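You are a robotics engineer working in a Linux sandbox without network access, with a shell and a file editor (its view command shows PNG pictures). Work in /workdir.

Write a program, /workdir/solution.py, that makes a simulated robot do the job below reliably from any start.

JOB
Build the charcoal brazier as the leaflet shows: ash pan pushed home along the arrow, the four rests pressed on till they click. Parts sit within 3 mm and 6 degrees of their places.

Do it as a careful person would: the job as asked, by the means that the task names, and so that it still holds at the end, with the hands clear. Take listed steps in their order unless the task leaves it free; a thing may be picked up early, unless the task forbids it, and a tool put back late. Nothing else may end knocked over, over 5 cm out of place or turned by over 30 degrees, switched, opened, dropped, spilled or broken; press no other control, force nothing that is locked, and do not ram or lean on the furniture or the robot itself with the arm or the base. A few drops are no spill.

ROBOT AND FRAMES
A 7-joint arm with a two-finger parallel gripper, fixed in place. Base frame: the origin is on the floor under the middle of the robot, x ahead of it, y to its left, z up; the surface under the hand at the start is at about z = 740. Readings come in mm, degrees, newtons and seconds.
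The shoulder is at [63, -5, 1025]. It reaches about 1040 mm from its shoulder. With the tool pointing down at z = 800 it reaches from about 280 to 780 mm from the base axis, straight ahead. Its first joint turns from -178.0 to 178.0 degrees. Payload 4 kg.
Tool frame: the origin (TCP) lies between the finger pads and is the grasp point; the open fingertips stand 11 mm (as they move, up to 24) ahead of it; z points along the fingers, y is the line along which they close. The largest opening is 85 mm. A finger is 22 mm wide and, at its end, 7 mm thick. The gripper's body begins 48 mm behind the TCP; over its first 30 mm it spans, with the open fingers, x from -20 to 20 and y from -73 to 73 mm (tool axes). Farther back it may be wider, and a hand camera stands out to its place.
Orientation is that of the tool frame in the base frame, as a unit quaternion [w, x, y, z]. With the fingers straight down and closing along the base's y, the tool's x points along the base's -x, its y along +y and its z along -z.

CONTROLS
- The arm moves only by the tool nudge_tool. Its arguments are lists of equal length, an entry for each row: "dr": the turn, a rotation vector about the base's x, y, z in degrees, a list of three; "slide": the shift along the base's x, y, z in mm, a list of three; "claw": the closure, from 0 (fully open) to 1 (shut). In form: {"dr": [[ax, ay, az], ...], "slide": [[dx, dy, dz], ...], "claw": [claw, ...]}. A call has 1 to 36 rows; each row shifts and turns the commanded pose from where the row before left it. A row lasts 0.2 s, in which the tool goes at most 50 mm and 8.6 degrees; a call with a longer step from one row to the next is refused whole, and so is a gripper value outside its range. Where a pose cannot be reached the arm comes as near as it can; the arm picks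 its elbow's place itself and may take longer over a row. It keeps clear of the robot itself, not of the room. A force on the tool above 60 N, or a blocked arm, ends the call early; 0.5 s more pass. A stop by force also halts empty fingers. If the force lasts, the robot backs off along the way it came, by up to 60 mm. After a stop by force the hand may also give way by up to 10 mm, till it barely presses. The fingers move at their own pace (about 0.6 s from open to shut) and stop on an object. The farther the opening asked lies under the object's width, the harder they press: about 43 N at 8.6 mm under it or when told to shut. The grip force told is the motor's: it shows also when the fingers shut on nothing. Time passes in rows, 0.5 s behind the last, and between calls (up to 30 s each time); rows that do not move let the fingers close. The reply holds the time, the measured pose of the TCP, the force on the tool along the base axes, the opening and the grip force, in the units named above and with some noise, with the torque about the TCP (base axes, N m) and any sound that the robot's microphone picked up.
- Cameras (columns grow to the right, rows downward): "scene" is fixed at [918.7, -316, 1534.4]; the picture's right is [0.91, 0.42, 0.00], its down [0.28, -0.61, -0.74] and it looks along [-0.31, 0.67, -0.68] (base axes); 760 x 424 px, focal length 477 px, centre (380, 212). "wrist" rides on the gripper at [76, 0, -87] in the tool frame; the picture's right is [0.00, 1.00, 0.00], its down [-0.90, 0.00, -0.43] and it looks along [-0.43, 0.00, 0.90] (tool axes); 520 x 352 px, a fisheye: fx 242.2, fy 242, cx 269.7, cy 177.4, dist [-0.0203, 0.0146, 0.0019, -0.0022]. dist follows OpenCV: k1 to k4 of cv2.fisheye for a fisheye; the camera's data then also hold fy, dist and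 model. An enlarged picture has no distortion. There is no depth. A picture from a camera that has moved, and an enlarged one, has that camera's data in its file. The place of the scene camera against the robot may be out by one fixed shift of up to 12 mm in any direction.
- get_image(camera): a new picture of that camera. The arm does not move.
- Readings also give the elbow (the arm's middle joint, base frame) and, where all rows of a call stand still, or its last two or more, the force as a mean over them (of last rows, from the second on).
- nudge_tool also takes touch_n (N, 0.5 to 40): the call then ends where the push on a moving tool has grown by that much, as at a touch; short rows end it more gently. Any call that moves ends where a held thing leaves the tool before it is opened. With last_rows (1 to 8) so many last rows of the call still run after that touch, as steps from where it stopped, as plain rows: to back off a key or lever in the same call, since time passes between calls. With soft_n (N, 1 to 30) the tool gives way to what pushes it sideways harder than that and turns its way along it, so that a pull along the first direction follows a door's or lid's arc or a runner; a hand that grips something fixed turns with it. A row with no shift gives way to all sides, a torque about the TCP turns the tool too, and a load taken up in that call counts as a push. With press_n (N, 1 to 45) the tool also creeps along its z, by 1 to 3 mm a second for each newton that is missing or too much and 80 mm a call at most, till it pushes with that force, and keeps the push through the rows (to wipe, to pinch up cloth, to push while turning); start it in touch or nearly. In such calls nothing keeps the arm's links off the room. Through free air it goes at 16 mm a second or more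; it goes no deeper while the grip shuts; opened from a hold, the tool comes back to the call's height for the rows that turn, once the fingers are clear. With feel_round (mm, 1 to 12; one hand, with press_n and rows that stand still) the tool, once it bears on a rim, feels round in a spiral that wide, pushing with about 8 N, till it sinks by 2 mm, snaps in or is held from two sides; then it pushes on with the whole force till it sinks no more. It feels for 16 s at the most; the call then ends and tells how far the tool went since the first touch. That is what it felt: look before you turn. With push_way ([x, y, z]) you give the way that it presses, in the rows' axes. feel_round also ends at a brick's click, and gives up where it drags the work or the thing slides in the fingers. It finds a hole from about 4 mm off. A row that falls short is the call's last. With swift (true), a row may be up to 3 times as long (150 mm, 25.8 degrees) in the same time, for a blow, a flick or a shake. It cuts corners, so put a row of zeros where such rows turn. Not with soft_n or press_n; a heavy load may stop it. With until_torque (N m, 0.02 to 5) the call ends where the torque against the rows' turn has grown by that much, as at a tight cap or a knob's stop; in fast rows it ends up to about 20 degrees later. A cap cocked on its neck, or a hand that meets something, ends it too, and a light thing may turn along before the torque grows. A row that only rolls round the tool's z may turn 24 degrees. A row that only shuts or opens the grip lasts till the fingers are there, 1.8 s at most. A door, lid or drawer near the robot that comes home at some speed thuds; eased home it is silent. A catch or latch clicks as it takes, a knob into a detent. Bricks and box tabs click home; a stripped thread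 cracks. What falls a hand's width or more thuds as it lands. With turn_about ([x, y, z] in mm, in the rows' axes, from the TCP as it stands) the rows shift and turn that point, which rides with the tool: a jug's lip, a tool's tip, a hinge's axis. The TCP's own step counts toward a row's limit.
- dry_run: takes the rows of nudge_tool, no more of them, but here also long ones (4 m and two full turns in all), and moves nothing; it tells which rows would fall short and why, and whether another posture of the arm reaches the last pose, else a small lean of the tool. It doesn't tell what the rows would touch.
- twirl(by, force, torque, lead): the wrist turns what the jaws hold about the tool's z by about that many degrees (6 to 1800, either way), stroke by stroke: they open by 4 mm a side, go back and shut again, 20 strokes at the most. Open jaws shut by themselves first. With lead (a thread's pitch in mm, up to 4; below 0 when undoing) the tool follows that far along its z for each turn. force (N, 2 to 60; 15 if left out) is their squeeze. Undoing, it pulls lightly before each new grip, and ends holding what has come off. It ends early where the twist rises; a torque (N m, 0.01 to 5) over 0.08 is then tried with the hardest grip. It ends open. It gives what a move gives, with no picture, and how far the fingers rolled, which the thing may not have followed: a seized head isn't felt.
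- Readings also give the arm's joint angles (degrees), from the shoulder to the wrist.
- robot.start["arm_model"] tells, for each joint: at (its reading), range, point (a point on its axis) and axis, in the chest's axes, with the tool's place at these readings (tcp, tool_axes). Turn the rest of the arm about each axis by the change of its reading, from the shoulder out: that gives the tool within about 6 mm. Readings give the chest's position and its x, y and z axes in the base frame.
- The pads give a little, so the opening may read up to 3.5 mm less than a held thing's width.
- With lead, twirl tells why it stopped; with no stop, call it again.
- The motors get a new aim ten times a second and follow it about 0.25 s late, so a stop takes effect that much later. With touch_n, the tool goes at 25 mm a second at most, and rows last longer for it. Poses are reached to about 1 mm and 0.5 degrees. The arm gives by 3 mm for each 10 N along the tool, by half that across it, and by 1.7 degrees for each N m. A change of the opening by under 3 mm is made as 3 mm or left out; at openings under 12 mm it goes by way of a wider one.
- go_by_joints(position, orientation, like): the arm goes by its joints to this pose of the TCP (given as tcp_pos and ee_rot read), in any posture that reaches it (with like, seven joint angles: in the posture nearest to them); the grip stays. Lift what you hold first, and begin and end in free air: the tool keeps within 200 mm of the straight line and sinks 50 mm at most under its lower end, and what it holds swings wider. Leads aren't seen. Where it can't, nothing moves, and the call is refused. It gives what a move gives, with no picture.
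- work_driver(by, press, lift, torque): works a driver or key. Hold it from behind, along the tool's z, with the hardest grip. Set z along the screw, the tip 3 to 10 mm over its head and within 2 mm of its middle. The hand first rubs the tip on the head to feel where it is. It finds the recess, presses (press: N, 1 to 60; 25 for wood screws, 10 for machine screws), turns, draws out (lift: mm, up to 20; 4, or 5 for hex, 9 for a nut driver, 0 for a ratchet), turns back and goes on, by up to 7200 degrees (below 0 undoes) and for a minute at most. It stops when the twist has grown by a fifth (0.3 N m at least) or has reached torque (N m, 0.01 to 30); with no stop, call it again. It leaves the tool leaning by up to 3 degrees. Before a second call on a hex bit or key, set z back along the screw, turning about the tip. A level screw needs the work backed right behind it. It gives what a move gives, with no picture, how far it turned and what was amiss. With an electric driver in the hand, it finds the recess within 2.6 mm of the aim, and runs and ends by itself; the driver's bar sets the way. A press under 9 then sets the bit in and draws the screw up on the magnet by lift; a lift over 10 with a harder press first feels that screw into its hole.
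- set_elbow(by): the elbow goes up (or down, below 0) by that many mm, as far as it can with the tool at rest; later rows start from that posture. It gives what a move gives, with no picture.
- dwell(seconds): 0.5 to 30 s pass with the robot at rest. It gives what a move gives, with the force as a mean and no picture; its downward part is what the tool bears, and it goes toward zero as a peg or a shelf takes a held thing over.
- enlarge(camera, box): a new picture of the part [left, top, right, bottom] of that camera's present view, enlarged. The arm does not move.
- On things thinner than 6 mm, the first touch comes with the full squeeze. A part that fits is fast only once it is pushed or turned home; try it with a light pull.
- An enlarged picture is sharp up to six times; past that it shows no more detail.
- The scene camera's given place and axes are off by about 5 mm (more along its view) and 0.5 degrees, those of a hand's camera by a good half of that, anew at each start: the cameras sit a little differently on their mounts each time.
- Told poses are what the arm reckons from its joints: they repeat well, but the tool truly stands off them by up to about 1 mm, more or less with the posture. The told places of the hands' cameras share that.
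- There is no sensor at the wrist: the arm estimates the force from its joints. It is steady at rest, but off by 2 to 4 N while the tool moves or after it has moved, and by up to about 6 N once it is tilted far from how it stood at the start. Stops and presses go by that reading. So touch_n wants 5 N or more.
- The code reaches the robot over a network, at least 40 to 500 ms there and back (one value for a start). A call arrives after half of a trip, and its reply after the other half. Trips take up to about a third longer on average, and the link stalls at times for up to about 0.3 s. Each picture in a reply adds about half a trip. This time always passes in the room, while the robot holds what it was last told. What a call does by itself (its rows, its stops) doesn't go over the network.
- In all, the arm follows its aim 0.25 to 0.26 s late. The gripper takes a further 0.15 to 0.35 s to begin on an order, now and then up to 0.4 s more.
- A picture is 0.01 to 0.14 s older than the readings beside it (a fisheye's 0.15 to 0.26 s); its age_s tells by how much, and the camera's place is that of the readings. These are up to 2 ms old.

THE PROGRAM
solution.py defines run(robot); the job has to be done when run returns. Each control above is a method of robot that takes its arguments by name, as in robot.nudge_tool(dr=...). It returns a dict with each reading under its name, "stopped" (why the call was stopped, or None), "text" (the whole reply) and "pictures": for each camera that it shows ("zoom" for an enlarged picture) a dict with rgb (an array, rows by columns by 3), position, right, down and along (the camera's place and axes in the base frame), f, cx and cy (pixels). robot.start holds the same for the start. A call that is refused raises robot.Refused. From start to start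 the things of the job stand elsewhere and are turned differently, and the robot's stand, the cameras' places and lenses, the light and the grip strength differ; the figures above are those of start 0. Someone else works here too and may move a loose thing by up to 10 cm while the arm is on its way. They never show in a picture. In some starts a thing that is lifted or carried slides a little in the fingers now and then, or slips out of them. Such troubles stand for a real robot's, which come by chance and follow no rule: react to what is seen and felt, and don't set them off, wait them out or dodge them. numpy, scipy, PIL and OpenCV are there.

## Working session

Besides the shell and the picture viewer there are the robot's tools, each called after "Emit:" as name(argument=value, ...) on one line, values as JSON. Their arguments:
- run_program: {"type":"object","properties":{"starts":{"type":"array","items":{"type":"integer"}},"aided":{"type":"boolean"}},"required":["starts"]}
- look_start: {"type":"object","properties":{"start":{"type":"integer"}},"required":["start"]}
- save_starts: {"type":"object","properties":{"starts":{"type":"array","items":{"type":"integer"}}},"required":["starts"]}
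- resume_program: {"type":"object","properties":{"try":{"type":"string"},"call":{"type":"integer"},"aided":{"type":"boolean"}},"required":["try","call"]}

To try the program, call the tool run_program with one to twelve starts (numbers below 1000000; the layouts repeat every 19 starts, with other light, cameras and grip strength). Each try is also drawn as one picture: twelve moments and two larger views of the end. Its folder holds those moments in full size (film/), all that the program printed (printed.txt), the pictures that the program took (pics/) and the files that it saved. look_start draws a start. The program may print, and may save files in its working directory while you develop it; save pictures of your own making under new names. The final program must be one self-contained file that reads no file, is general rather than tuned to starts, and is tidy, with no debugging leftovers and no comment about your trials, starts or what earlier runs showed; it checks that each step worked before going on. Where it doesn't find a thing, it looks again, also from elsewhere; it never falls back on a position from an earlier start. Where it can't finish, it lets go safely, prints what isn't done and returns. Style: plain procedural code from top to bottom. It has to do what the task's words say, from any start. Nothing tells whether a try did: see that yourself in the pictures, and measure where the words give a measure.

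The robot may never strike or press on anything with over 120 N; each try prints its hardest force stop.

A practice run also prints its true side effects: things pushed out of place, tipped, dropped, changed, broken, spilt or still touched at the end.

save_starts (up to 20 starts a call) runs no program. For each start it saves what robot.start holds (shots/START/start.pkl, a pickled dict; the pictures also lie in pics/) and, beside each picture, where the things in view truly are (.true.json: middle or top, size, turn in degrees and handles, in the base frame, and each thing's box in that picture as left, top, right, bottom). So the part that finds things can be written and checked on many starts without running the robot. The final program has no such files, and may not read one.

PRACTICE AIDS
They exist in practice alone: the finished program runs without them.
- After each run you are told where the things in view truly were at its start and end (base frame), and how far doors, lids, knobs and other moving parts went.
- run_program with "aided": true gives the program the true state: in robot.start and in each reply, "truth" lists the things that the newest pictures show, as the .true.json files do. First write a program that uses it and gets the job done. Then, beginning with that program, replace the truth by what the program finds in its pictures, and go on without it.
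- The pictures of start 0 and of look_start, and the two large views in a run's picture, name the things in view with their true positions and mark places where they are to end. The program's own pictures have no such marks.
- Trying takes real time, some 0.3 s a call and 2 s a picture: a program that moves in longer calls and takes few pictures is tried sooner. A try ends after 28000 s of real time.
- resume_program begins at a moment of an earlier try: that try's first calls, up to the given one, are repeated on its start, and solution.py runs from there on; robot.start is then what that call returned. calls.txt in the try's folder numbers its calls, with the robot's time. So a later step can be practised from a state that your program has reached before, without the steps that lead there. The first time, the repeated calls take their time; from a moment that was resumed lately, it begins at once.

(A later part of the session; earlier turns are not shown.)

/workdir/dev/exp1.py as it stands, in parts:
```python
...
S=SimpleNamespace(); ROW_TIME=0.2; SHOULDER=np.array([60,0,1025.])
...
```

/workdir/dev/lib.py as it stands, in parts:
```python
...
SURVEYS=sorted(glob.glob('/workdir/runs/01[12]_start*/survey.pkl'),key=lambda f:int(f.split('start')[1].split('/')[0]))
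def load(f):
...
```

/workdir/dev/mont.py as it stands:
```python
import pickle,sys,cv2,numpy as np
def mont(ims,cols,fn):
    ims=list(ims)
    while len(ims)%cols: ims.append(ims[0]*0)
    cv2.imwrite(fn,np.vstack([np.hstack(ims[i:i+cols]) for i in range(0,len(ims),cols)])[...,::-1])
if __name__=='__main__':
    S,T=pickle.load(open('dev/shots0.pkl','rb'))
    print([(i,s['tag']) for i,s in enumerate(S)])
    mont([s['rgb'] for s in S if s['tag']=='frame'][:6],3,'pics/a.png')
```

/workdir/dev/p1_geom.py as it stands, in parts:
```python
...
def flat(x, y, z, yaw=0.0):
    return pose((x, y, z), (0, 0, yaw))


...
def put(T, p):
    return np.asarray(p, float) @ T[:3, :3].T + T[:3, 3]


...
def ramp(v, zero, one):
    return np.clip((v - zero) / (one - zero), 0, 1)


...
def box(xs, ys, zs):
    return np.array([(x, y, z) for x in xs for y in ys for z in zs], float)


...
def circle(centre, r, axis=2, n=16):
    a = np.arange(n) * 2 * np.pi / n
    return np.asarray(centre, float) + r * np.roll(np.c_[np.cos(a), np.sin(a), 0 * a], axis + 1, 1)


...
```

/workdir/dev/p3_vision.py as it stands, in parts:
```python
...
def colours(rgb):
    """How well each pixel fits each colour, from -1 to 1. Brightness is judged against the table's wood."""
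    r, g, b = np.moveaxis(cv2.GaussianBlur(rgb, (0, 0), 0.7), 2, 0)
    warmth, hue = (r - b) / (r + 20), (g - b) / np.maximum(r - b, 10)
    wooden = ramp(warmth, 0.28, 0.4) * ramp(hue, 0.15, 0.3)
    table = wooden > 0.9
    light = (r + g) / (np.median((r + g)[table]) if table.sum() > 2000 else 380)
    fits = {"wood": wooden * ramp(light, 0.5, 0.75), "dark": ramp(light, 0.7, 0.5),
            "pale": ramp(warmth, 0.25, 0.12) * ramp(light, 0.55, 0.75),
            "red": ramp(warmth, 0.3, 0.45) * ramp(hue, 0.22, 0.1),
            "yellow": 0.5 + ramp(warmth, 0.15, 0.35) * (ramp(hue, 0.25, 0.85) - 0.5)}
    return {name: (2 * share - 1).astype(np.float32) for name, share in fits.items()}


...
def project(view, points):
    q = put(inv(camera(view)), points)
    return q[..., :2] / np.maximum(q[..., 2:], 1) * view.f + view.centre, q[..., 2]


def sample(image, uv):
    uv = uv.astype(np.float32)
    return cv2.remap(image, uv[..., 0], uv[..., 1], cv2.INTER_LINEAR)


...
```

```bash
cd /workdir; cat dev/p5_look.py dev/p6_plan.py
```

```text
# ---------------------------------------------------------------- knowing where the things are
# A thing is "fixed", "racked" (a panel in the rack), "loose" on the table, "astray" on the brazier, or "built".

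def add_thing(kind, T, state):
    S.things.append(SimpleNamespace(kind=kind, pose=T, state=state, site=None))
    return S.things[-1]


def blinds(*left_out):
    held = [(SHAPES[S.held.kind], S.tool @ S.grip)] if S.held else []
    return held + [(SHAPES[t.kind], t.pose) for t in others(*left_out)]


def built():
    return [t for t in S.things if t.state == "built"]


def brazier():
    """The frame and all that is built on it, as one shape."""
    m = shape()
    add_shape(m, SHAPES["frame"], np.eye(4))
    for part in built():
        add_shape(m, SHAPES[part.kind], part.site)
    m.paints = [] if len(built()) > 4 else SHAPES["frame"].paints
    return m


def share_in_view(points, tool, covers):
    """The share of the points that the camera sees from a tool pose, past some shapes."""
    uv, eye = fisheye(points, tool), put(tool, S.mount[:3, 3])
    seen = (uv > (60, 0)).all(1) & (uv < np.array(S.lens["rgb"].shape[1::-1]) - (60, 0)).all(1)
    for m, T in [(finger_shape(round(S.gap)), tool), *covers]:
        seen[seen] = ~hidden(put(inv(T), points[seen]), put(inv(T), eye), m.solids)
    return seen.mean()


def look_from_above(p, radius, height, twist=None):
    """A picture of the table round p, taken with the fingers to one side of it."""
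    az = bearing(p - SHOULDER)
    twist = np.clip(S.reply["joint angles"][6], -110, 110) if twist is None else twist
    for back in range(0, 700, 20):
        T = pose(turn=-np.degrees(np.arctan2(back, height)) * heading(az + 90)) @ tool_at((0, 0, 0), az + twist, 10)
        T = shifted(T, (*p[:2], TABLE + height) - back * heading(az) - put(T, S.mount[:3, 3]))
        if stretch(T) < REACH - 10:
            break
    travel(tucked(overhead(T if back < 680 else tool_at((*p[:2], TABLE + height - 100), az + twist, 10))))
    return picture(np.vstack([circle((*p[:2], z), radius) for z in (TABLE, TABLE + 60)]))


def survey(twist, shift=0):
    """Pictures of all of the table that the arm can reach."""
    azimuths = sorted(np.arange(-48, 81, 32) + shift, reverse=bool(polar(S.tool)[0] > 16))
    return [look_from_above(SHOULDER + 590 * heading(az), 380, 500, twist) for az in azimuths]


def find(kind, views, top, known, m=None):
    """The pose at which a kind of thing shows best in a top view, apart from the known things; None if it doesn't show."""
    m = m or SHAPES[kind]
    covers = [(SHAPES[t.kind], t.pose) for t in known]
    results = []
    for score, T in search(kind, m, top):
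        if len(results) == 3 or score < LEAST_SCORE[kind] or (results and score < results[0][1] - 0.3):
            break
        foot = put(T, [(0, 0, -1), (0, 0, 2000)])
        if not any(hidden(put(inv(B), foot[:1]), put(inv(B), foot[1]), other.solids)[0] for other, B in covers):
            T, share = fit(m, T, views, (4, 4, 0, 0, 0, 4 * bool(PERIOD[kind])), blinds=covers)
            results.append((score + 2 * share, score, share, T))
    _, _, share, T = max(results, key=lambda result: result[0], default=(0, 0, 0, None))
    return T if share > LEAST_SHARE[kind] else None


def calibrate(frame_pose):
    """Finds how the camera really sits on the hand, from three looks at the frame. Gives the frame's pose."""
    side = np.sign(S.reply["joint angles"][6]) or 1
    views = [look_from_above(frame_pose[:3, 3], 140, height, twist * side)
             for twist, height in ((115, 300), (0, 350), (-115, 300))]
    T = find("frame", views, top_view(views, frame_pose[:2, 3], 270), [])
    if T is None:
        raise Trouble("the frame is not where it was seen")
    S.trim = np.eye(4)
    T, _ = fit(SHAPES["frame"], T, views, (3, 3, 0, 0, 0, 2), trim=(3, 3, 3, 0.3, 0.3, 0.3))
    T, share = fit(SHAPES["frame"], T, views, (1, 1, 0, 0, 0, 0.5), trim=(1, 1, 1, 0.2, 0.2, 0.2))
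    if share < 0.55:
        raise Trouble("the looks at the frame don't agree")
    return T


def add_rack(T, views):
    """Adds the rack and its four panels, of which the reddest is the front."""
    S.rack = add_thing("rack", T, "fixed")
    redness = []
    for slot in SLOTS:
        points = put(T @ slot, box(range(-60, 61, 10), (0,), (70, 82)))
        redness.append(sum((sample(view.colours["red"], project(view, points[None])[0]) > 0.3).sum() for view in views))
    for k, slot in enumerate(SLOTS):
        add_thing("front" if k == np.argmax(redness) else "wall", T @ slot, "racked").site = slot


def take_stock():
    """Looks over the table till the frame and all the other things are found."""
    side = np.sign(S.reply["joint angles"][6]) or 1
    missing = ["bowl", "griddle", "pan", "rack", "grate", "rest", "rest", "rest", "rest", "leaflet"]
    for twist, shift in ((90 * side, 0), (-90 * side, 16), (0, -16)):
        views = survey(twist, shift)
        if not S.frame:
            T = find("frame", views, top_view(views, *WHOLE_TABLE), [])
            try:
                S.frame = T is not None and add_thing("frame", calibrate(T), "loose")
            except Trouble:
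                continue
        top = top_view(views, *WHOLE_TABLE)
        for kind in missing[:] if S.frame else []:
            T = find(kind, views, top, S.things, rack_shape(True) if kind == "rack" else None)
            if T is not None:
                missing.remove(kind)
                add_rack(T, views) if kind == "rack" else add_thing(kind, T, "fixed" if kind == "leaflet" else "loose")
        if S.frame and set(missing) <= {"leaflet"}:
            S.table = ConvexHull(np.vstack([footprint(t.kind, t.pose) for t in S.things])).equations
            return
    raise Trouble("not found: " + ", ".join(missing if S.frame else ["frame"]))


def footprint(kind, T):
    skin = SHAPES[kind].skin
    return put(T, skin[skin[:, 2] < 1])[:, :2]


def set_pose(thing, T):
    """Notes a thing's pose; the parts on the frame and the panels in the rack go with it."""
    thing.pose = T
    for t in S.things:
        if (thing is S.frame and t.state == "built") or (thing is S.rack and t.state == "racked"):
            t.pose = T @ t.site


def whole(thing):
    """A thing's shape, and the things that it is made of."""
    return (brazier(), [thing, *built()]) if thing is S.frame else (SHAPES[thing.kind], [thing])


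def confirm(thing, view):
    """Corrects a thing's pose by a picture. Tells whether it is still about there."""
    thing = S.rack if thing.state == "racked" else thing
    m, members = whole(thing)
    spread = (3, 3, 3, 3, 3, 3) if thing.state == "astray" else (3, 3, 0, 0, 0, 2 * bool(PERIOD[thing.kind]))
    T, share = fit(m, thing.pose, [view], spread, blinds=blinds(*members))
    if share > LEAST_SHARE[thing.kind] + 0.1:
        set_pose(thing, T)
    return share > LEAST_SHARE[thing.kind] + 0.1


def spot(thing, views, area):
    """Searches pictures for a thing on the table. Tells whether it was found."""
    m, members = whole(thing)
    T = find(thing.kind, views, top_view(views, *area), others(*members), m)
    if T is not None:
        period = PERIOD[thing.kind] or 1e-6
        set_pose(thing, flat(*T[:3, 3], yaw_of(thing.pose) + wrap(yaw_of(T) - yaw_of(thing.pose), period)))
    return T is not None


def surroundings(thing, radius):
    return thing.pose[:2, 3], radius + 40 + np.linalg.norm(SHAPES[thing.kind].bounds[:, :2], axis=1).max()


def seek(thing):
    """Looks for a thing that is not where it was: near there from two sides, then all over the table."""
    for twist in (None, -100 * (np.sign(S.reply["joint angles"][6]) or 1)):
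        if spot(thing, [look_from_above(thing.pose[:3, 3], 240, 420, twist)], surroundings(thing, 170)):
            return
    if not spot(thing, survey(90, 8), WHOLE_TABLE):
        raise Trouble(f"the {thing.kind} is not to be found")


def review(p, *needed):
    """Looks at the table round p, and brings what is known of the loose things there up to date."""
    view = look_from_above(p, 230, 380)
    lost = []
    for t in others():
        if t.state == "loose" and np.linalg.norm((t.pose[:3, 3] - p)[:2]) < 260:
            shown = share_in_view(put(t.pose, SHAPES[t.kind].points[::5]), S.tool, blinds(*whole(t)[1]))
            if (shown > 0.75 or any(t is u for u in needed)) and not confirm(t, view):
                lost.append(t)
    for t in lost:
        if not spot(t, [view], surroundings(t, 130)):
            seek(t)


# ---------------------------------------------------------------- choosing grips and places

def way_to(kind, site, frame):
    """The poses through which a part comes to a site on the frame, from the last back to the first."""
    way = [frame @ P for P in PAN_WAY[::-1]] if kind == "pan" else [frame @ site]
    return way + [raised(way[-1], h) for h in (30, max(40, TABLE + 165 - way[-1][2, 3]))]


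def alike(kind, site):
    """The turns of a site that give the same result."""
    return [site @ flat(0, 0, 0, a) for a in range(0, 360, PERIOD[kind] or 30)]


def best_plan(thing, start, ways, lifting=True):
    """The best grip to take a thing at start and bring it along one of the ways, with the loose things in its way."""
    ranked = []
    for grip in GRIPS[thing.kind]:
        take = [raised(start, h) @ grip.pose for h in (0, 25, 50, 90)]
        cost = grip.cost + strain(take) if grip.lifts == lifting else np.inf
        for way in ways if cost < np.inf else []:
            bring = [P @ grip.pose for P in way]
            swing = abs(wrap(bearing(bring[0][:, 1]) - bearing(take[0][:, 1])))
            ranked.append((cost + strain(bring) + swing / 400, grip, way, take + bring))
    best, around_it = None, others(*whole(thing)[1])
    beside = [t for t in around_it if not (t.state in ("built", "astray") or t is S.frame) or way_is_low(ways[0])]
    for cost, grip, way, tools in sorted(ranked, key=lambda option: option[0]):
        if cost >= (best.cost if best else np.inf):
            break
        hand = hand_shape(grip.opening)
        if min(put(T, hand.skin)[:, 2].min() for T in tools) < TABLE + 2:
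            continue
        blockers = in_the_way(hand, tools, around_it, 3.5)
        if all(is_light(t) for t in blockers):
            blockers += [t for t in in_the_way(SHAPES[thing.kind], way, beside, 7) if not any(t is u for u in blockers)]
        cost += 6 * len(blockers)
        if all(is_light(t) for t in blockers) and cost < (best.cost if best else np.inf):
            sweep = [(hand, tools), (SHAPES[thing.kind], way)]
            best = SimpleNamespace(cost=cost, grip=grip, way=way, blockers=blockers, sweep=sweep)
    return best


def way_is_low(way):
    return way[0][2, 3] < TABLE + 1


def is_light(thing):
    return thing.state == "loose" and thing is not S.frame


def places_near(thing, turns):
    """Other poses on the table for a thing, the nearest first, each with the length of the move."""
    m, yaw = SHAPES[thing.kind], yaw_of(thing.pose)
    shifts = [np.zeros(3)] + [d * heading(a) for d in range(25, 400, 25) for a in range(0, 360, 15)]
    moves = [(np.linalg.norm(d) + abs(turn) * m.high[0] / 70, d, turn) for d in shifts for turn in turns]
    for length, d, turn in sorted(moves, key=lambda option: option[0])[1:]:
        T = flat(*(thing.pose[:2, 3] + d[:2]), TABLE, yaw + turn)
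        if (footprint(thing.kind, T) @ S.table[:, :2].T + S.table[:, 2]).max() < 5:
            yield length, T


def plan_shift(thing, goal):
    """How to bring a thing to another place on the table: lifted if it can be, else slid."""
    distance, angle = apart(thing.pose, goal)
    slide = [between(goal, thing.pose, t) for t in np.linspace(0, 1, int(distance / 25 + angle / 12) + 2)[:-1]]
    return (best_plan(thing, thing.pose, [[raised(goal, h) for h in (0, 30, 90)]])
            or best_plan(thing, thing.pose, [slide], lifting=False))


def plan_elsewhere(thing, suits):
    """How to bring a thing to the nearest free place that suits."""
    best = None
    for length, T in places_near(thing, (0, 45, -45, 90, -90) if PERIOD[thing.kind] else (0,)):
        if best and length > best.cost:
            break
        if not in_the_way(SHAPES[thing.kind], [T], others(thing), 25) and suits(T):
            plan = plan_shift(thing, T)
            if plan and (not best or length + 200 * len(plan.blockers) < best.cost):
                best, plan.cost = plan, length + 200 * len(plan.blockers)
    if not best:
        raise Trouble(f"there is no better place for the {thing.kind}")
    return best


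def workable(frame):
    """Whether every part can be put on the frame at this pose, clear of the rack and the leaflet."""
    fixed = [t for t in others() if t.state in ("fixed", "racked")]
    if in_the_way(SHAPES["pan"], [frame @ P for P in PAN_WAY], fixed, 8):
        return False
    if not any(push_fits(push, frame, fixed) for push in PUSHES):
        return False
    for kind, site in STEPS:
        way = way_to(kind, site, frame)
        tools = ((grip.opening, [P @ grip.pose for P in way]) for grip in GRIPS[kind]
                 if grip.lifts and (grip.pose[1, 2] > 0.1 if kind == "pan" else grip.lean <= 12))
        if not any(strain(poses) < np.inf and not in_the_way(hand_shape(opening), poses, fixed, 6) for opening, poses in tools):
            return False
    return True


def push_fits(push, frame, things):
    tools = [frame @ flat(0, y, z) @ push for y, z in ((-90, 80), (-90, 18), (-27, 18))]
    return strain(tools) < np.inf and not in_the_way(hand_shape(0), tools, things, 3.5)


def plan_frame():
    """How to slide the frame to the nearest pose at which it can be built on, with room for error."""
    best, m = None, SHAPES["frame"]
    fixed = [t for t in others() if t.state in ("fixed", "racked")]
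    light = [t for t in others() if is_light(t) and t.kind != "pan"]
    for length, T in places_near(S.frame, range(-180, 180, 15)):
        if best and length > best.cost:
            break
        outward = 12 * heading(bearing(T[:3, 3] - SHOULDER))
        if in_the_way(m, [T], fixed, 25) or not all(workable(shifted(T, outward) @ flat(0, 0, 0, a)) for a in (-6, 6)):
            continue
        plan = plan_shift(S.frame, T)
        if plan:
            pan_way = [T @ P for P in PAN_WAY]
            plan.cost = length + 120 * len(plan.blockers) + 80 * len(in_the_way(SHAPES["pan"], pan_way, light, 10))
            plan.sweep.append((SHAPES["pan"], pan_way))
            best = plan if not best or plan.cost < best.cost else best
    if not best:
        raise Trouble("there is no place where the frame can be built on")
    return best
```

```bash
cd /workdir; cat dev/p7_job.py; cat dev/lib.py dev/t_stock.py; ls dev runs | head -100
```

```text
# ---------------------------------------------------------------- taking, holding and letting go

def grasp(thing, grip):
    """Closes the fingers on a thing. Tells whether it has: it may have been moved since it was seen."""
    jaws(grip.opening)
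    travel(raised(thing.pose @ grip.pose, 50))
    before = thing.pose
    view = picture(put(thing.pose, 1.3 * SHAPES["rack" if thing.state == "racked" else thing.kind].bounds))
    if thing.state == "loose" and not spot(thing, [view], surroundings(thing, 30)):
        seek(thing)
        return False
    if thing.state != "loose" and not confirm(thing, view):
        raise Trouble(f"the {thing.kind} is not where it was left")
    distance, angle = apart(before, thing.pose)
    if distance > 10 or angle > 8:
        return False
    goal = thing.pose @ grip.pose
    aim(raised(goal, 40))
    if feel(goal) > 3:
        raise Trouble(f"the fingers met something beside the {thing.kind}")
    jaws(0)
    if not grip.width - min(3.5, 0.6 * grip.width) < S.gap < grip.width + 3:
        raise Trouble(f"the fingers have not closed on the {thing.kind}")
    S.held, S.grip, S.width, S.opening = thing, inv(grip.pose), S.gap, grip.opening
    return True


def gauge():
    """Measures how the held part sits in the fingers."""
    m, T = SHAPES[S.held.kind], S.tool @ S.grip
    view = picture(put(T, m.bounds))
    slight, far = (2, 0.7, 2, 1, 2.5, 1), (5, 1, 6, 3, 9, 3)
    results = [fit(m, T, [view], spread, axes=S.tool) for spread in (slight, far)]
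    T, share = results[results[1][1] > results[0][1] + 0.1]
    if share < 0.3:
        raise Trouble(f"the {S.held.kind} has slid too far in the fingers")
    S.grip = inv(S.tool) @ T


def let_go():
    """Opens the fingers and takes them up and off what they held."""
    S.held = None
    jaws(S.opening)
    move([tucked(raised(S.tool, 55))], 80)


def set_down(goal):
    """Lowers the held thing to a pose on the table or in the rack, and lets go of it."""
    thing = S.held
    travel(raised(goal, 30) @ inv(S.grip))
    if feel(raised(goal, -1) @ inv(S.grip)) > 12:
        raise Trouble(f"something is under the {thing.kind}")
    set_pose(thing, goal)
    thing.state = "loose" if thing.state == "astray" else thing.state
    let_go()


def shift(thing, plan):
    """Moves a thing to another place on the table, once the plan's way is free."""
    if make_room(plan) or not grasp(thing, plan.grip):
        return
    if plan.grip.lifts:
        move([raised(S.tool, 30)], 60)
        gauge()
        set_down(plan.way[0])
    else:
        stopped = follow([P @ plan.grip.pose for P in plan.way[::-1]], 40)
        set_pose(thing, flat(*(S.tool @ S.grip)[:2, 3], TABLE, yaw_of(S.tool @ S.grip)))
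        let_go()
        seek(thing)
        if stopped:
            raise Trouble(f"the {thing.kind} does not slide")


def make_room(plan):
    """Sets aside a thing that is in the way of a plan. Tells whether there was one."""
    if not plan.blockers:
        return False
    thing = plan.blockers[0]
    sweep = plan.sweep + [(SHAPES["pan"], [S.frame.pose @ P for P in PAN_WAY])] * (len(plan.sweep) == 2)
    review(thing.pose[:3, 3], thing)
    aside = plan_elsewhere(thing, lambda T: not any(touching(SHAPES[thing.kind], T, m, P, 25) for m, poses in sweep for P in poses))
    if aside.blockers:
        raise Trouble(f"the {thing.kind} can't be set aside")
    shift(thing, aside)
    return True


# ---------------------------------------------------------------- putting parts on the frame

def lookout(top):
    """A tool pose near top from which the brazier shows well past the held part."""
    m = brazier()
    points = put(S.frame.pose, m.points[::4])
    options = []
    for d in [np.zeros(3)] + [r * heading(a) for r in (90, 170) for a in range(0, 360, 45)]:
        T = tucked(shifted(top, d))
        shown = share_in_view(points, T, [(m, S.frame.pose), (SHAPES[S.held.kind], T @ S.grip)])
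        options.append((min(shown, 0.25) - np.linalg.norm(d) / 2500, T))
    return max(options, key=lambda option: option[0])[1]


def measure_frame():
    view = picture(put(S.frame.pose, brazier().bounds))
    if not confirm(S.frame, view):
        seek(S.frame)
        raise Trouble("the frame was not where it had been")


def line_up(place):
    """Brings the held part over a place on the frame, measuring both. Gives the tool's pose with the part there."""
    travel(lookout(overhead(S.frame.pose @ place @ inv(S.grip))))
    measure_frame()
    travel(overhead(S.frame.pose @ place @ inv(S.grip)))
    gauge()
    goal = S.frame.pose @ place @ inv(S.grip)
    if strain([goal]) == np.inf or in_the_way(hand_shape(round(S.gap)), [goal], others(), 0):
        raise Trouble(f"the {S.held.kind} sits badly in the fingers")
    aim(tucked(overhead(goal)))
    return goal


def lower_in(site):
    """Lowers a panel, the bowl, the grate or the griddle into its place. Tells whether it went all the way."""
    goal = line_up(site)
    return feel(raised(goal, -1.5)) < 6


def press_on(site):
    """Presses a rest on its pin. Tells whether it clicked."""
    goal = line_up(site)
    if feel(raised(goal, 5), 10) > 4:
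        return False
    S.clicked = False
    feel(raised(goal, -12), 30, 15)
    follow([raised(S.tool, 1)], 20)
    return S.clicked


def slide_in(site):
    """Slides the pan through the front till the fingers are near it. Tells whether it got so far."""
    if feel(line_up(PAN_WAY[0])) > 3:
        raise Trouble("something is in the pan's way")
    measure_frame()
    gauge()
    first, last = (S.frame.pose @ P @ inv(S.grip) for P in (PAN_WAY[0], PAN_WAY[-1]))
    aim(first)
    if feel(last, 9) > 4:
        move([first], 60)
        return False
    feel(raised(last, -3.5))
    return True


def push_home(pan, site):
    """Pushes the pan by its knob along the arrow."""
    push = next((P for P in PUSHES if push_fits(P, S.frame.pose, others(pan))), None)
    if push is None:
        raise Trouble("the pan's knob can't be reached")
    out = (inv(S.frame.pose) @ pan.pose)[1, 3] - site[1, 3]
    start, end = (S.frame.pose @ site @ flat(0, y, 0) @ push for y in (out - 9, 1.5))
    jaws(0)
    travel(raised(start, 40))
    if feel(start) > 3:
        raise Trouble("something is behind the pan's knob")
    feel(end, 10)
    move([S.tool @ inv(push) @ flat(0, -12, 0) @ push], 40)
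    pan.pose = S.frame.pose @ site


def sits(part, site):
    """Looks at a part that was put on the frame, and tells whether it is at its site."""
    view = look_from_above(put(S.frame.pose, 0.5 * site[:3, 3]), 150, 330)
    if not confirm(S.frame, view):
        seek(S.frame)
        raise Trouble("the frame has moved")
    spread = (2, 2, 1.5, 1, 1, 2 * bool(PERIOD[part.kind]))
    T, share = fit(SHAPES[part.kind], part.pose, [view], spread, blinds=blinds(part))
    if share > 0.35:
        part.pose = T
    distance, angle = apart(S.frame.pose @ site, T)
    return share > 0.35 and distance < 3 and angle < 5


def install(kind, site):
    """One attempt at a step of the leaflet, or at what has to come first. Tells whether the step is done."""
    parts = [t for t in S.things if t.kind == kind and t.state != "built"]
    part = min(parts, key=lambda t: (t.state != "astray", np.linalg.norm(t.pose[:3, 3] - SHOULDER)))
    if kind == "pan" and part.state == "astray":
        push_home(part, site)
    else:
        if kind == "pan":
            review(put(S.frame.pose, PAN_WAY[0][:3, 3]))
        if part.state == "loose":
            review(part.pose[:3, 3], part)
        sites = alike(kind, site)
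        ways = [way_to(kind, s, S.frame.pose) for s in sites]
        plan = best_plan(part, part.pose, ways)
        if not plan:
            shift(part, plan_elsewhere(part, lambda T: getattr(best_plan(part, shifted(T, 10 * unit(T[:3, 3] - SHOULDER) * (1, 1, 0)), ways), "cost", 9) < 4))
            return False
        site = next(s for s, way in zip(sites, ways) if way is plan.way)
        if make_room(plan) or not grasp(part, plan.grip):
            return False
        move([raised(S.tool, 30)], 60)
        gauge()
        seat = {"pan": slide_in, "rest": press_on}.get(kind, lower_in)
        if not any(seat(site) for _ in range(3)):
            raise Trouble(f"the {kind} does not go into its place")
        part.pose, part.state = S.tool @ S.grip if kind == "pan" else S.frame.pose @ site, "astray"
        let_go()
        if kind == "pan":
            push_home(part, site)
    if sits(part, site):
        part.state, part.site, part.pose = "built", site, S.frame.pose @ site
    return part.state == "built"


def place_frame():
    """One attempt to bring the frame to where it can be built on. Tells whether it is there."""
    if workable(S.frame.pose):
        return True
    review(S.frame.pose[:3, 3], S.frame)
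    shift(S.frame, plan_frame())
    return False


def recover():
    """Puts back what is held, and takes the open hand up."""
    if S.held:
        set_down(S.held.pose)
    elif S.gap < S.opening - 4:
        jaws(S.opening)
    rise()


def persist(step, *arguments):
    """Repeats a step till it is done, recovering from trouble on the way."""
    troubles = []
    for _ in range(14):
        try:
            if troubles and troubles[-1]:
                recover()
            if step(*arguments):
                return
            troubles.append(None)
        except (Trouble, S.robot.Refused) as trouble:
            print("Trying again:", trouble)
            troubles.append(trouble)
            if sum(map(bool, troubles)) == 6:
                raise
    raise Trouble("it did not work out")


def run(robot):
    S.robot, S.claw, S.opening, S.clicked = robot, 1.0, 30, False
    S.things, S.frame, S.rack, S.held = [], None, None, None
    note(robot.start)
    S.lens = robot.start["pictures"]["wrist"]
    S.mount, S.trim = inv(S.tool) @ told_pose(S.lens), np.eye(4)
    try:
        take_stock()
        persist(place_frame)
        for kind, site in STEPS:
            persist(install, kind, site)
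        print("The brazier is built.")
    except (Trouble, robot.Refused) as trouble:
        print(f"Stopped: {trouble}. Not done:", ", ".join(kind for kind, _ in STEPS[len(built()):]))
    try:
        recover()
    except (Trouble, robot.Refused) as trouble:
        print("The hand could not be taken clear:", trouble)
import pickle,glob,sys,time,json
src=''.join(open(f).read() for f in sorted(glob.glob('/workdir/dev/p[0-9]_*.py')))
exec(compile(src,'SRC','exec'))
sys.path.insert(0,'/workdir/dev')
from mont import mont
np.set_printoptions(precision=2,suppress=True,linewidth=200)
FINGER_SOLIDS=9
SURVEYS=sorted(glob.glob('/workdir/runs/01[12]_start*/survey.pkl'),key=lambda f:int(f.split('start')[1].split('/')[0]))
def load(f):
    n=int(f.split('start')[1].split('/')[0]); shots=pickle.load(open(f,'rb')); S.trim=np.eye(4); V=[]; truth=[]
    for z in shots:
        S.tool=z['tool']; S.gap=z['gap']; v=view_of(z); v.rgb=z['rgb']; V.append(v)
        for t in z['truth']:
            if not any(np.linalg.norm(np.subtract(t['centre'],u['centre']))<5 for u in truth): truth.append(t)
    T={}
    for t in truth: T.setdefault(t['name'].split()[-1],[]).append(flat(*t['centre'][:2],740,t['yaw']))
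    p=np.mean([t[:3,3] for t in T['front']+T['wall']],0); T['rack']=[flat(*p,yaw_of(T['front'][0]))]
    return n,V,T
def draw(m,T,v,blinds=(),im=None):
    im=v.rgb.copy() if im is None else im
    P,pull,prof=edge_profiles(m,T,v,blinds,3)
    if len(P):
        o,w=nearest_edges(prof)
        for q,oo,ww in zip(project(v,P)[0],o,w): cv2.circle(im,tuple((q*16).astype(int)),12,(0,255,0) if ww>.3 and abs(oo)<1 else (255,0,255),-1,cv2.LINE_AA,4)
    return im
def err(P,G,k): 
    D=inv(G)@P; return np.r_[P[:3,3]-G[:3,3],wrap(yaw_of(D),PERIOD[k] or 1e-3)]
exec(open('/workdir/dev/lib.py').read())
trims=pickle.load(open('dev/trims.pkl','rb')); out={}
_fit=fit
def fit(*a,**k):
    r=_fit(*a,**k); S.last.append(r); return r
for f in SURVEYS[slice(*eval(sys.argv[1]))]:
    n,V,T=load(f); t0=time.time(); S.things=[]; S.held=None; s='%d'%n; S.last=[]
    P=find('frame',V[:5],top_view(V[:5],*WHOLE_TABLE),[]); s+=' uncal %.2f'%S.last[0][1]
    S.trim=trims[n]; top=top_view(V[:5],*WHOLE_TABLE)
    for k in ["frame","bowl","griddle","pan","rack","grate","rest","rest","rest","rest","leaflet"]:
        S.last=[]; P=find(k,V[:5],top,S.things,rack_shape(True) if k=='rack' else None)
        if P is None: s+=' | %s NONE %s'%(k,[round(r[1],2) for r in S.last]); continue
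        if k=='rack': add_rack(P,V[:5]); s+=' red%.0f'%np.linalg.norm([t for t in S.things if t.kind=='front'][0].pose[:2,3]-T['front'][0][:2,3])
        else: add_thing(k,P,'loose')
        e=min((err(P,G,k) for G in T.get(k,[P])),key=lambda e:np.hypot(*e[:2]))
        s+=' |%s %.0f,%.0f %.2f'%(k[:4],np.hypot(*e[:2]),e[3],[r[1] for r in S.last if r[0] is P][0])
    print(s,'%.0fs'%(time.time()-t0),flush=True); pickle.dump([(t.kind,t.pose) for t in S.things],open('dev/stock_%d.pkl'%(n%19),'wb'))
dev:
P.pkl
dims1.py
dims2.py
dims3.py
exp1.py
exp1b.py
exp2b.py
exp3b.py
explib.py
fitdims.py
grip.pkl
grip.py
lay.py
leaf.py
lib.py
mont.py
old_geom.py
old_motion.py
p0_head.py
p1_geom.py
p2_parts.py
p3_vision.py
p4_motion.py
p5_look.py
p6_plan.py
p7_job.py
shots0.pkl
shots8.pkl
stock_0.pkl
stock_1.pkl
stock_10.pkl
stock_11.pkl
stock_12.pkl
stock_13.pkl
stock_14.pkl
stock_15.pkl
stock_2.pkl
stock_3.pkl
stock_4.pkl
stock_5.pkl
stock_7.pkl
stock_9.pkl
t_cal.py
t_rests.py
t_search.py
t_stock.py
tri.py
trims.pkl

runs:
002_start0
003_start2
004_start2
005_start0
006_start8
007_start8
008_start4
009_start19
009_start24
010_start19
010_start24
011_start20
011_start28
012_start19
012_start21
012_start22
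012_start23
012_start24
012_start26
012_start29
012_start30
012_start31
012_start32
012_start33
012_start34
```

```bash
cd /workdir; export OMP_NUM_THREADS=1 OPENBLAS_NUM_THREADS=1; cat dev/mont.py; cat > dev/t_red.py <<'E'
exec(open('/workdir/dev/lib.py').read())
trims=pickle.load(open('dev/trims.pkl','rb')); ims=[]
for f in SURVEYS:
    n,V,T=load(f); S.trim=trims[n]; R=T['rack'][0]
    red=[]
    for slot in SLOTS:
        points = put(R @ slot, box(range(-60, 61, 10), (0,), (70, 82)))
        red.append([int((sample(view.colours["red"], project(view, points[None])[0]) > 0.3).sum()) for view in V[:5]])
    k=np.argmin([np.linalg.norm((R@s)[:2,3]-T['front'][0][:2,3]) for s in SLOTS])
    print(n,k,red)
    if n in (19,22,26,20):
        best=sorted(V[:5],key=lambda v:np.linalg.norm(project(v,R[:3,3])[0]-v.centre))[:2]
        for v in best:
            im=v.rgb.copy()
            for slot in SLOTS:
                for q in project(v,put(R@slot,box(range(-60,61,10),(0,),(70,82))))[0]: cv2.circle(im,tuple(q.astype(int)),0,(0,255,0),-1)
            u,w=project(v,R[:3,3]+(0,0,50))[0]; ims.append(cv2.resize(cv2.getRectSubPix(im,(130,130),(float(u),float(w))),(390,390),interpolation=cv2.INTER_CUBIC))
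cv2.imwrite('/tmp/a.png',np.vstack([np.hstack(ims[:4]),np.hstack(ims[4:])])[...,::-1])
E
python dev/t_red.py
```

```text
import pickle,sys,cv2,numpy as np
def mont(ims,cols,fn):
    ims=list(ims)
    while len(ims)%cols: ims.append(ims[0]*0)
    cv2.imwrite(fn,np.vstack([np.hstack(ims[i:i+cols]) for i in range(0,len(ims),cols)])[...,::-1])
if __name__=='__main__':
    S,T=pickle.load(open('dev/shots0.pkl','rb'))
    print([(i,s['tag']) for i,s in enumerate(S)])
    mont([s['rgb'] for s in S if s['tag']=='frame'][:6],3,'pics/a.png')
19 0 [[0, 2, 0, 0, 0], [0, 0, 0, 0, 0], [0, 0, 0, 0, 0], [0, 0, 0, 0, 0]]
20 0 [[0, 0, 0, 12, 0], [0, 0, 0, 0, 0], [0, 0, 0, 0, 0], [0, 0, 0, 0, 0]]
21 0 [[0, 6, 0, 0, 0], [0, 0, 0, 0, 0], [0, 0, 0, 0, 0], [0, 0, 0, 0, 0]]
22 0 [[0, 0, 0, 0, 0], [0, 0, 0, 0, 0], [0, 0, 0, 0, 0], [0, 0, 0, 0, 0]]
23 0 [[0, 5, 0, 0, 0], [0, 0, 0, 0, 0], [0, 0, 0, 0, 0], [0, 0, 0, 0, 0]]
24 0 [[15, 0, 2, 0, 0], [0, 0, 0, 0, 0], [0, 0, 0, 0, 0], [0, 0, 0, 0, 0]]
26 0 [[0, 0, 0, 0, 0], [0, 0, 0, 0, 0], [0, 0, 0, 0, 0], [0, 0, 0, 0, 0]]
28 0 [[0, 0, 13, 0, 22], [0, 0, 0, 0, 0], [0, 0, 0, 0, 0], [0, 0, 0, 0, 0]]
29 0 [[0, 0, 0, 0, 0], [0, 0, 0, 0, 0], [0, 0, 0, 0, 0], [0, 0, 0, 0, 0]]
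30 0 [[0, 1, 0, 0, 0], [0, 0, 0, 0, 0], [0, 0, 0, 0, 0], [0, 0, 0, 0, 0]]
31 0 [[0, 4, 0, 0, 0], [0, 0, 0, 0, 0], [0, 0, 0, 0, 0], [0, 0, 0, 0, 0]]
32 0 [[0, 0, 13, 0, 0], [0, 0, 0, 0, 0], [0, 0, 0, 0, 0], [0, 0, 0, 0, 0]]
33 0 [[0, 0, 0, 0, 0], [0, 0, 0, 0, 0], [0, 0, 0, 0, 0], [0, 0, 0, 0, 0]]
34 0 [[0, 0, 0, 0, 0], [0, 0, 0, 0, 0], [0, 0, 0, 0, 0], [0, 0, 0, 0, 0]]
```

View /tmp/a.png

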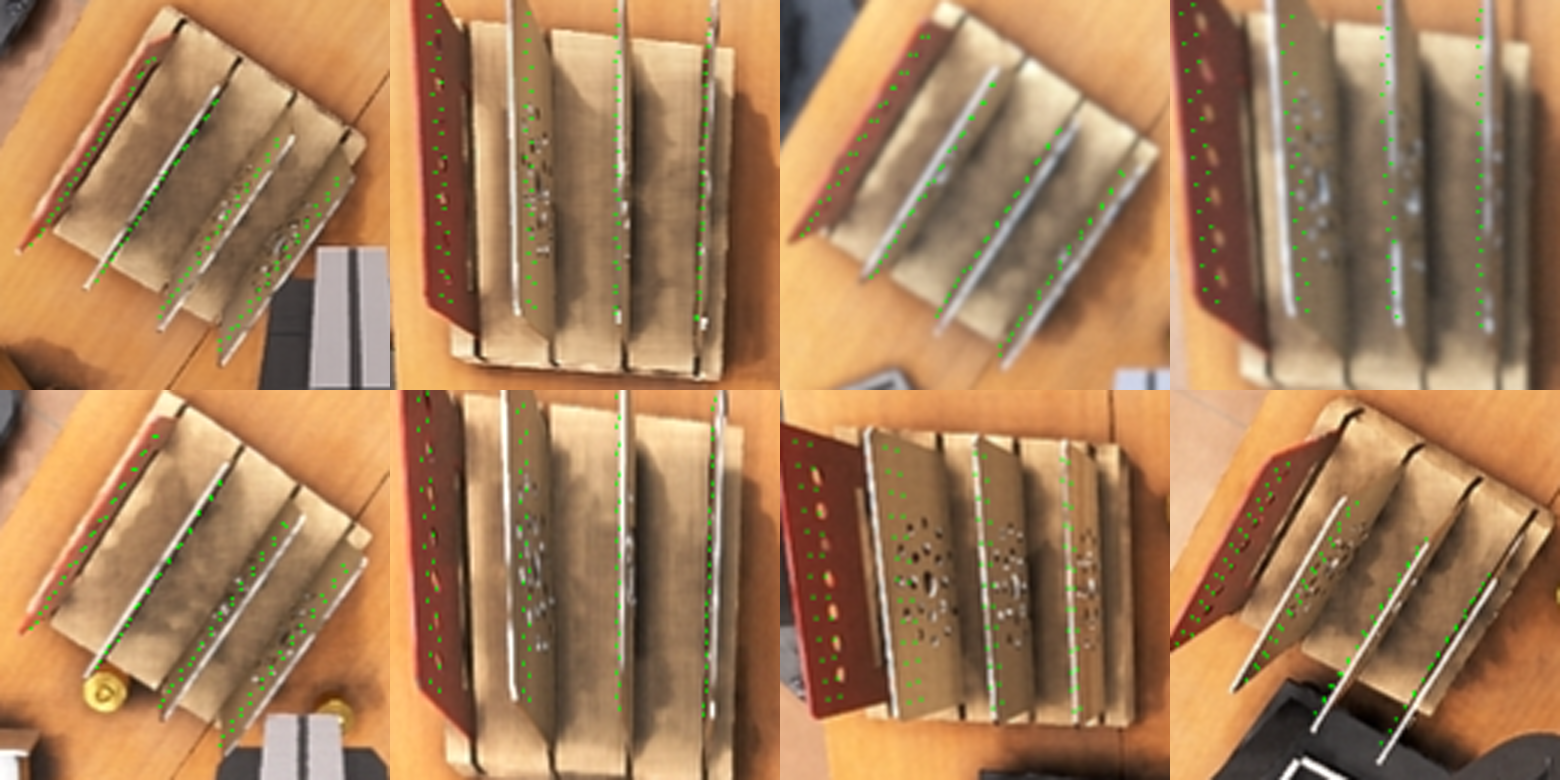

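```bash
cd /workdir; export OMP_NUM_THREADS=1 OPENBLAS_NUM_THREADS=1; cat > dev/t_red.py <<'E'
exec(open('/workdir/dev/lib.py').read())
trims=pickle.load(open('dev/trims.pkl','rb')); ims=[]
for f in SURVEYS:
    n,V,T=load(f); S.trim=trims[n]; R=T['rack'][0]; s='%d'%n
    for slot in SLOTS[:2]+[flat(0,0,-70)@flat(0,-120,0)]:
        points = put(R @ slot, box(range(-50, 51, 5), (0,), (74, 80,86))); C=[]
        for v in V[:5]:
            uv=project(v,points[None])[0]; ok=sample(v.free,uv)[0]>.99
            C+=list(sample(v.rgb,uv)[0][ok].astype(float))
        C=np.array(C); r,g,b=C.T
        s+=' | '+str(np.median(C,0).astype(int))+' hue %.2f..%.2f warm %.2f g/r %.2f..%.2f'%(*np.percentile((g-b)/np.maximum(r-b,10),[10,50]),np.median((r-b)/(r+20)),*np.percentile(g/r,[10,50]))
    print(s)
E
python dev/t_red.py
```

```text
19 | [127  77  58] hue 0.16..0.25 warm 0.51 g/r 0.47..0.58 | [151 118  83] hue 0.46..0.50 warm 0.33 g/r 0.76..0.79 | [231 188 155] hue 0.38..0.43 warm 0.30 g/r 0.76..0.81
20 | [121  72  60] hue 0.11..0.18 warm 0.45 g/r 0.52..0.57 | [141 123 102] hue 0.46..0.51 warm 0.24 g/r 0.83..0.87 | [162 154 149] hue -1.30..-0.01 warm 0.08 g/r 0.86..0.92
21 | [107  49  40] hue 0.14..0.16 warm 0.53 g/r 0.45..0.47 | [139 110  80] hue 0.47..0.51 warm 0.38 g/r 0.76..0.80 | [189 149 140] hue -0.90..0.18 warm 0.24 g/r 0.72..0.85
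22 | [142  86  64] hue 0.17..0.26 warm 0.51 g/r 0.48..0.58 | [113  89  65] hue 0.44..0.48 warm 0.35 g/r 0.74..0.78 | [238 196 160] hue 0.38..0.42 warm 0.32 g/r 0.77..0.81
23 | [113  61  52] hue 0.13..0.21 warm 0.45 g/r 0.52..0.56 | [135 118  93] hue 0.54..0.57 warm 0.29 g/r 0.83..0.86 | [202 171 152] hue -0.90..0.37 warm 0.20 g/r 0.85..0.87
24 | [116  71  54] hue 0.11..0.25 warm 0.48 g/r 0.44..0.57 | [98 77 61] hue 0.39..0.45 warm 0.28 g/r 0.77..0.82 | [194 141  86] hue 0.36..0.38 warm 0.35 g/r 0.66..0.74
26 | [114  48  34] hue 0.16..0.22 warm 0.56 g/r 0.41..0.49 | [135  97  65] hue 0.41..0.47 warm 0.45 g/r 0.66..0.73 | [224 167 130] hue 0.09..0.40 warm 0.35 g/r 0.62..0.75
28 | [153  89  71] hue 0.07..0.15 warm 0.53 g/r 0.41..0.49 | [149 120  91] hue 0.45..0.51 warm 0.33 g/r 0.78..0.82 | [202 161 131] hue -1.00..0.40 warm 0.29 g/r 0.79..0.84
29 | [125  61  46] hue 0.16..0.21 warm 0.52 g/r 0.47..0.50 | [136 105  76] hue 0.45..0.48 warm 0.38 g/r 0.75..0.77 | [207 163 135] hue -0.30..0.39 warm 0.29 g/r 0.80..0.82
30 | [111  62  45] hue 0.15..0.23 warm 0.53 g/r 0.43..0.53 | [126  93  67] hue 0.39..0.44 warm 0.40 g/r 0.69..0.75 | [208 157 128] hue -0.40..0.38 warm 0.30 g/r 0.74..0.80
31 | [117  66  52] hue 0.14..0.18 warm 0.46 g/r 0.53..0.56 | [127 103  80] hue 0.49..0.50 warm 0.35 g/r 0.79..0.80 | [203 170 144] hue 0.35..0.41 warm 0.26 g/r 0.80..0.83
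32 | [131  56  42] hue 0.13..0.19 warm 0.58 g/r 0.40..0.45 | [180 138  91] hue 0.47..0.51 warm 0.45 g/r 0.73..0.77 | [144 140 120] hue 0.13..0.51 warm 0.40 g/r 0.40..0.80
33 | [152  85  66] hue 0.15..0.20 warm 0.50 g/r 0.50..0.55 | [172 139 103] hue 0.47..0.51 warm 0.36 g/r 0.79..0.81 | [193 176 163] hue -0.90..0.34 warm 0.16 g/r 0.88..0.95
34 | [150  86  66] hue 0.16..0.23 warm 0.46 g/r 0.54..0.59 | [101  85  68] hue 0.33..0.42 warm 0.21 g/r 0.78..0.84 | [224 186 162] hue 0.37..0.40 warm 0.25 g/r 0.81..0.84
```

```bash
cd /workdir; export OMP_NUM_THREADS=1 OPENBLAS_NUM_THREADS=1; python - <<'E'
import re
p='dev/p3_vision.py'; s=open(p).read()
s=s.replace('"red": ramp(warmth, 0.3, 0.45) * ramp(hue, 0.22, 0.1)','"red": ramp(warmth, 0.3, 0.42) * ramp(hue, 0.36, 0.22)')
open(p,'w').write(s)
p='dev/p5_look.py'; s=open(p).read()
s=s.replace('redness.append(sum((sample(view.colours["red"], project(view, points[None])[0]) > 0.3).sum() for view in views))','redness.append(sum(sample(view.colours["red"] + 1, project(view, points[None])[0]).sum() for view in views))')
s=s.replace('(4, 4, 0, 0, 0, 4 * bool(PERIOD[kind])), blinds=covers)','(2, 2, 0, 0, 0, 3 * bool(PERIOD[kind])), blinds=covers)')
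open(p,'w').write(s)
E
cat dev/lay.py; ls shots | head -30; ls shots/0 shots/0/pics; (python dev/t_stock.py "(0,7)" > /tmp/s1.txt &  python dev/t_stock.py "(7,14)" > /tmp/s2.txt; wait); cat /tmp/s1.txt /tmp/s2.txt
```

```text
import json,numpy as np
L={}
for n in range(19):
    t=json.load(open(f'shots/{n}/pics/000_scene.true.json'))['things']
    L[n]=t
if __name__=='__main__':
  for n,t in L.items():
    s=''
    for a in t:
        nm=a['name'].split()[-1]
        if nm=='wall': continue
        x,y=a['centre'][0]-60,a['centre'][1]
        s+=' %s(%d,%d%s)'%(nm[:4],np.degrees(np.arctan2(y,x)),np.hypot(x,y),'' if nm=='rest' else ',%d'%a['yaw'])
    print(n,len(t),s)
0
1
10
11
12
13
14
15
16
17
18
2
3
4
5
6
7
8
9
shots/0:
pics
start.pkl

shots/0/pics:
000_scene.json
000_scene.png
000_scene.true.json
000_wrist.json
000_wrist.png
000_wrist.true.json
19 uncal 0.74 |fram 2,-0 0.91 |bowl 3,0 0.88 |grid 2,-0 0.88 |pan 3,-0 0.76 red2 |rack 3,0 0.70 |grat 2,-0 0.95 |rest 2,-0 0.89 |rest 2,-0 0.83 |rest 2,-0 0.86 |rest 3,-0 0.87 |leaf 3,-0 0.93 21s
20 uncal 0.73 |fram 2,-0 0.74 |bowl 1,-0 0.78 |grid 1,-0 0.80 |pan 2,1 0.49 red3 |rack 1,0 0.64 |grat 1,0 0.86 |rest 2,0 0.87 |rest 1,0 0.69 |rest 1,-0 0.58 |rest 2,0 0.51 |leaf 3,0 0.90 23s
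21 uncal 0.90 |fram 2,0 0.86 |bowl 1,0 0.83 |grid 2,-0 0.79 |pan 1,0 0.73 red1 |rack 1,0 0.72 |grat 1,5 0.67 |rest 1,0 0.92 |rest 1,0 0.86 |rest 1,0 0.74 |rest 2,-0 0.74 |leaf 2,0 0.73 23s
22 uncal 0.61 |fram 4,-0 0.90 |bowl 4,-0 0.85 |grid 4,-0 0.83 |pan 4,0 0.78 red3 |rack 3,0 0.74 |grat 3,0 0.95 |rest 3,-0 0.86 |rest 3,0 0.91 |rest 3,-0 0.84 |rest 3,-0 0.70 |leaf 4,-0 1.00 20s
23 uncal 0.82 |fram 2,0 0.86 |bowl 2,-0 0.86 |grid 2,-1 0.80 |pan 5,1 0.59 red3 |rack 1,0 0.71 |grat 2,0 0.93 |rest 2,-0 0.80 |rest 2,0 0.83 |rest 1,-0 0.79 |rest 2,0 0.80 |leaf 2,-0 0.90 18s
24 uncal 0.61 |fram 2,0 0.69 |bowl 4,-1 0.72 |grid 2,-1 0.62 |pan 1,-1 0.60 red1 |rack 2,0 0.58 |grat 2,-0 0.87 |rest 1,-0 0.91 |rest 4,0 0.45 |rest 5,0 0.45 |rest 1,-0 0.35 |leaf 2,0 0.91 19s
26 uncal 0.63 |fram 1,-0 0.81 |bowl 2,0 0.84 |grid 2,0 0.89 |pan 2,0 0.79 red0 |rack 1,0 0.78 |grat 2,0 0.97 |rest 1,0 0.97 |rest 2,0 0.85 |rest 1,0 0.75 |rest 6,-0 0.72 |leaf 2,-0 0.82 25s
28 uncal 0.80 |fram 2,0 0.83 |bowl 1,-0 0.90 |grid 2,0 0.83 |pan 2,-0 0.70 red2 |rack 0,-0 0.74 |grat 1,0 0.96 |rest 1,0 0.90 |rest 2,0 0.87 |rest 1,-0 0.83 |rest 1,-0 0.72 |leaf 2,-0 0.86 22s
29 uncal 0.74 |fram 2,-0 0.79 |bowl 1,0 0.81 |grid 2,0 0.84 |pan 1,1 0.71 red3 |rack 2,0 0.71 |grat 3,0 0.76 |rest 2,0 0.88 |rest 3,0 0.77 |rest 2,-0 0.82 |rest 3,0 0.77 |leaf 0,0 0.79 21s
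30 uncal 0.71 |fram 2,-0 0.79 |bowl 1,-0 0.85 |grid 1,0 0.84 |pan 2,0 0.75 red2 |rack 2,-0 0.75 |grat 2,0 0.89 |rest 2,0 0.92 |rest 2,0 0.74 |rest 2,0 0.78 |rest 2,0 0.74 |leaf 0,0 0.81 23s
31 uncal 0.82 |fram 1,0 0.85 |bowl 1,0 0.84 |grid 1,1 0.84 |pan 1,-0 0.72 red2 |rack 1,1 0.74 |grat 1,0 0.97 |rest 0,-0 0.81 |rest 2,-0 0.84 |rest 2,-0 0.89 |rest 1,-0 0.83 |leaf 3,-0 0.86 21s
32 uncal 0.66 |fram 1,0 0.79 |bowl 2,-0 0.87 |grid 1,0 0.76 |pan 0,1 0.66 red1 |rack 1,0 0.68 |grat 0,0 0.84 |rest 1,0 0.80 |rest 1,-0 0.72 |rest 1,0 0.76 |rest 6,0 0.64 |leaf 1,0 0.66 18s
33 uncal 0.57 |fram 2,0 0.67 |bowl 4,0 0.74 |grid 3,-0 0.74 |pan 1,-1 0.58 red1 |rack 3,0 0.66 |grat 2,0 0.86 |rest 1,0 0.62 |rest 4,-0 0.66 |rest 3,0 0.66 |rest 4,0 0.66 |leaf 0,0 0.71 19s
34 uncal 0.82 |fram 2,-0 0.83 |bowl 1,-0 0.85 |grid 0,-0 0.83 |pan 2,0 0.80 red3 |rack 1,0 0.72 |grat 1,0 0.96 |rest 1,0 0.71 |rest 1,-0 0.85 |rest 1,-0 0.74 |rest 1,0 0.62 |leaf 2,0 1.00 26s
```

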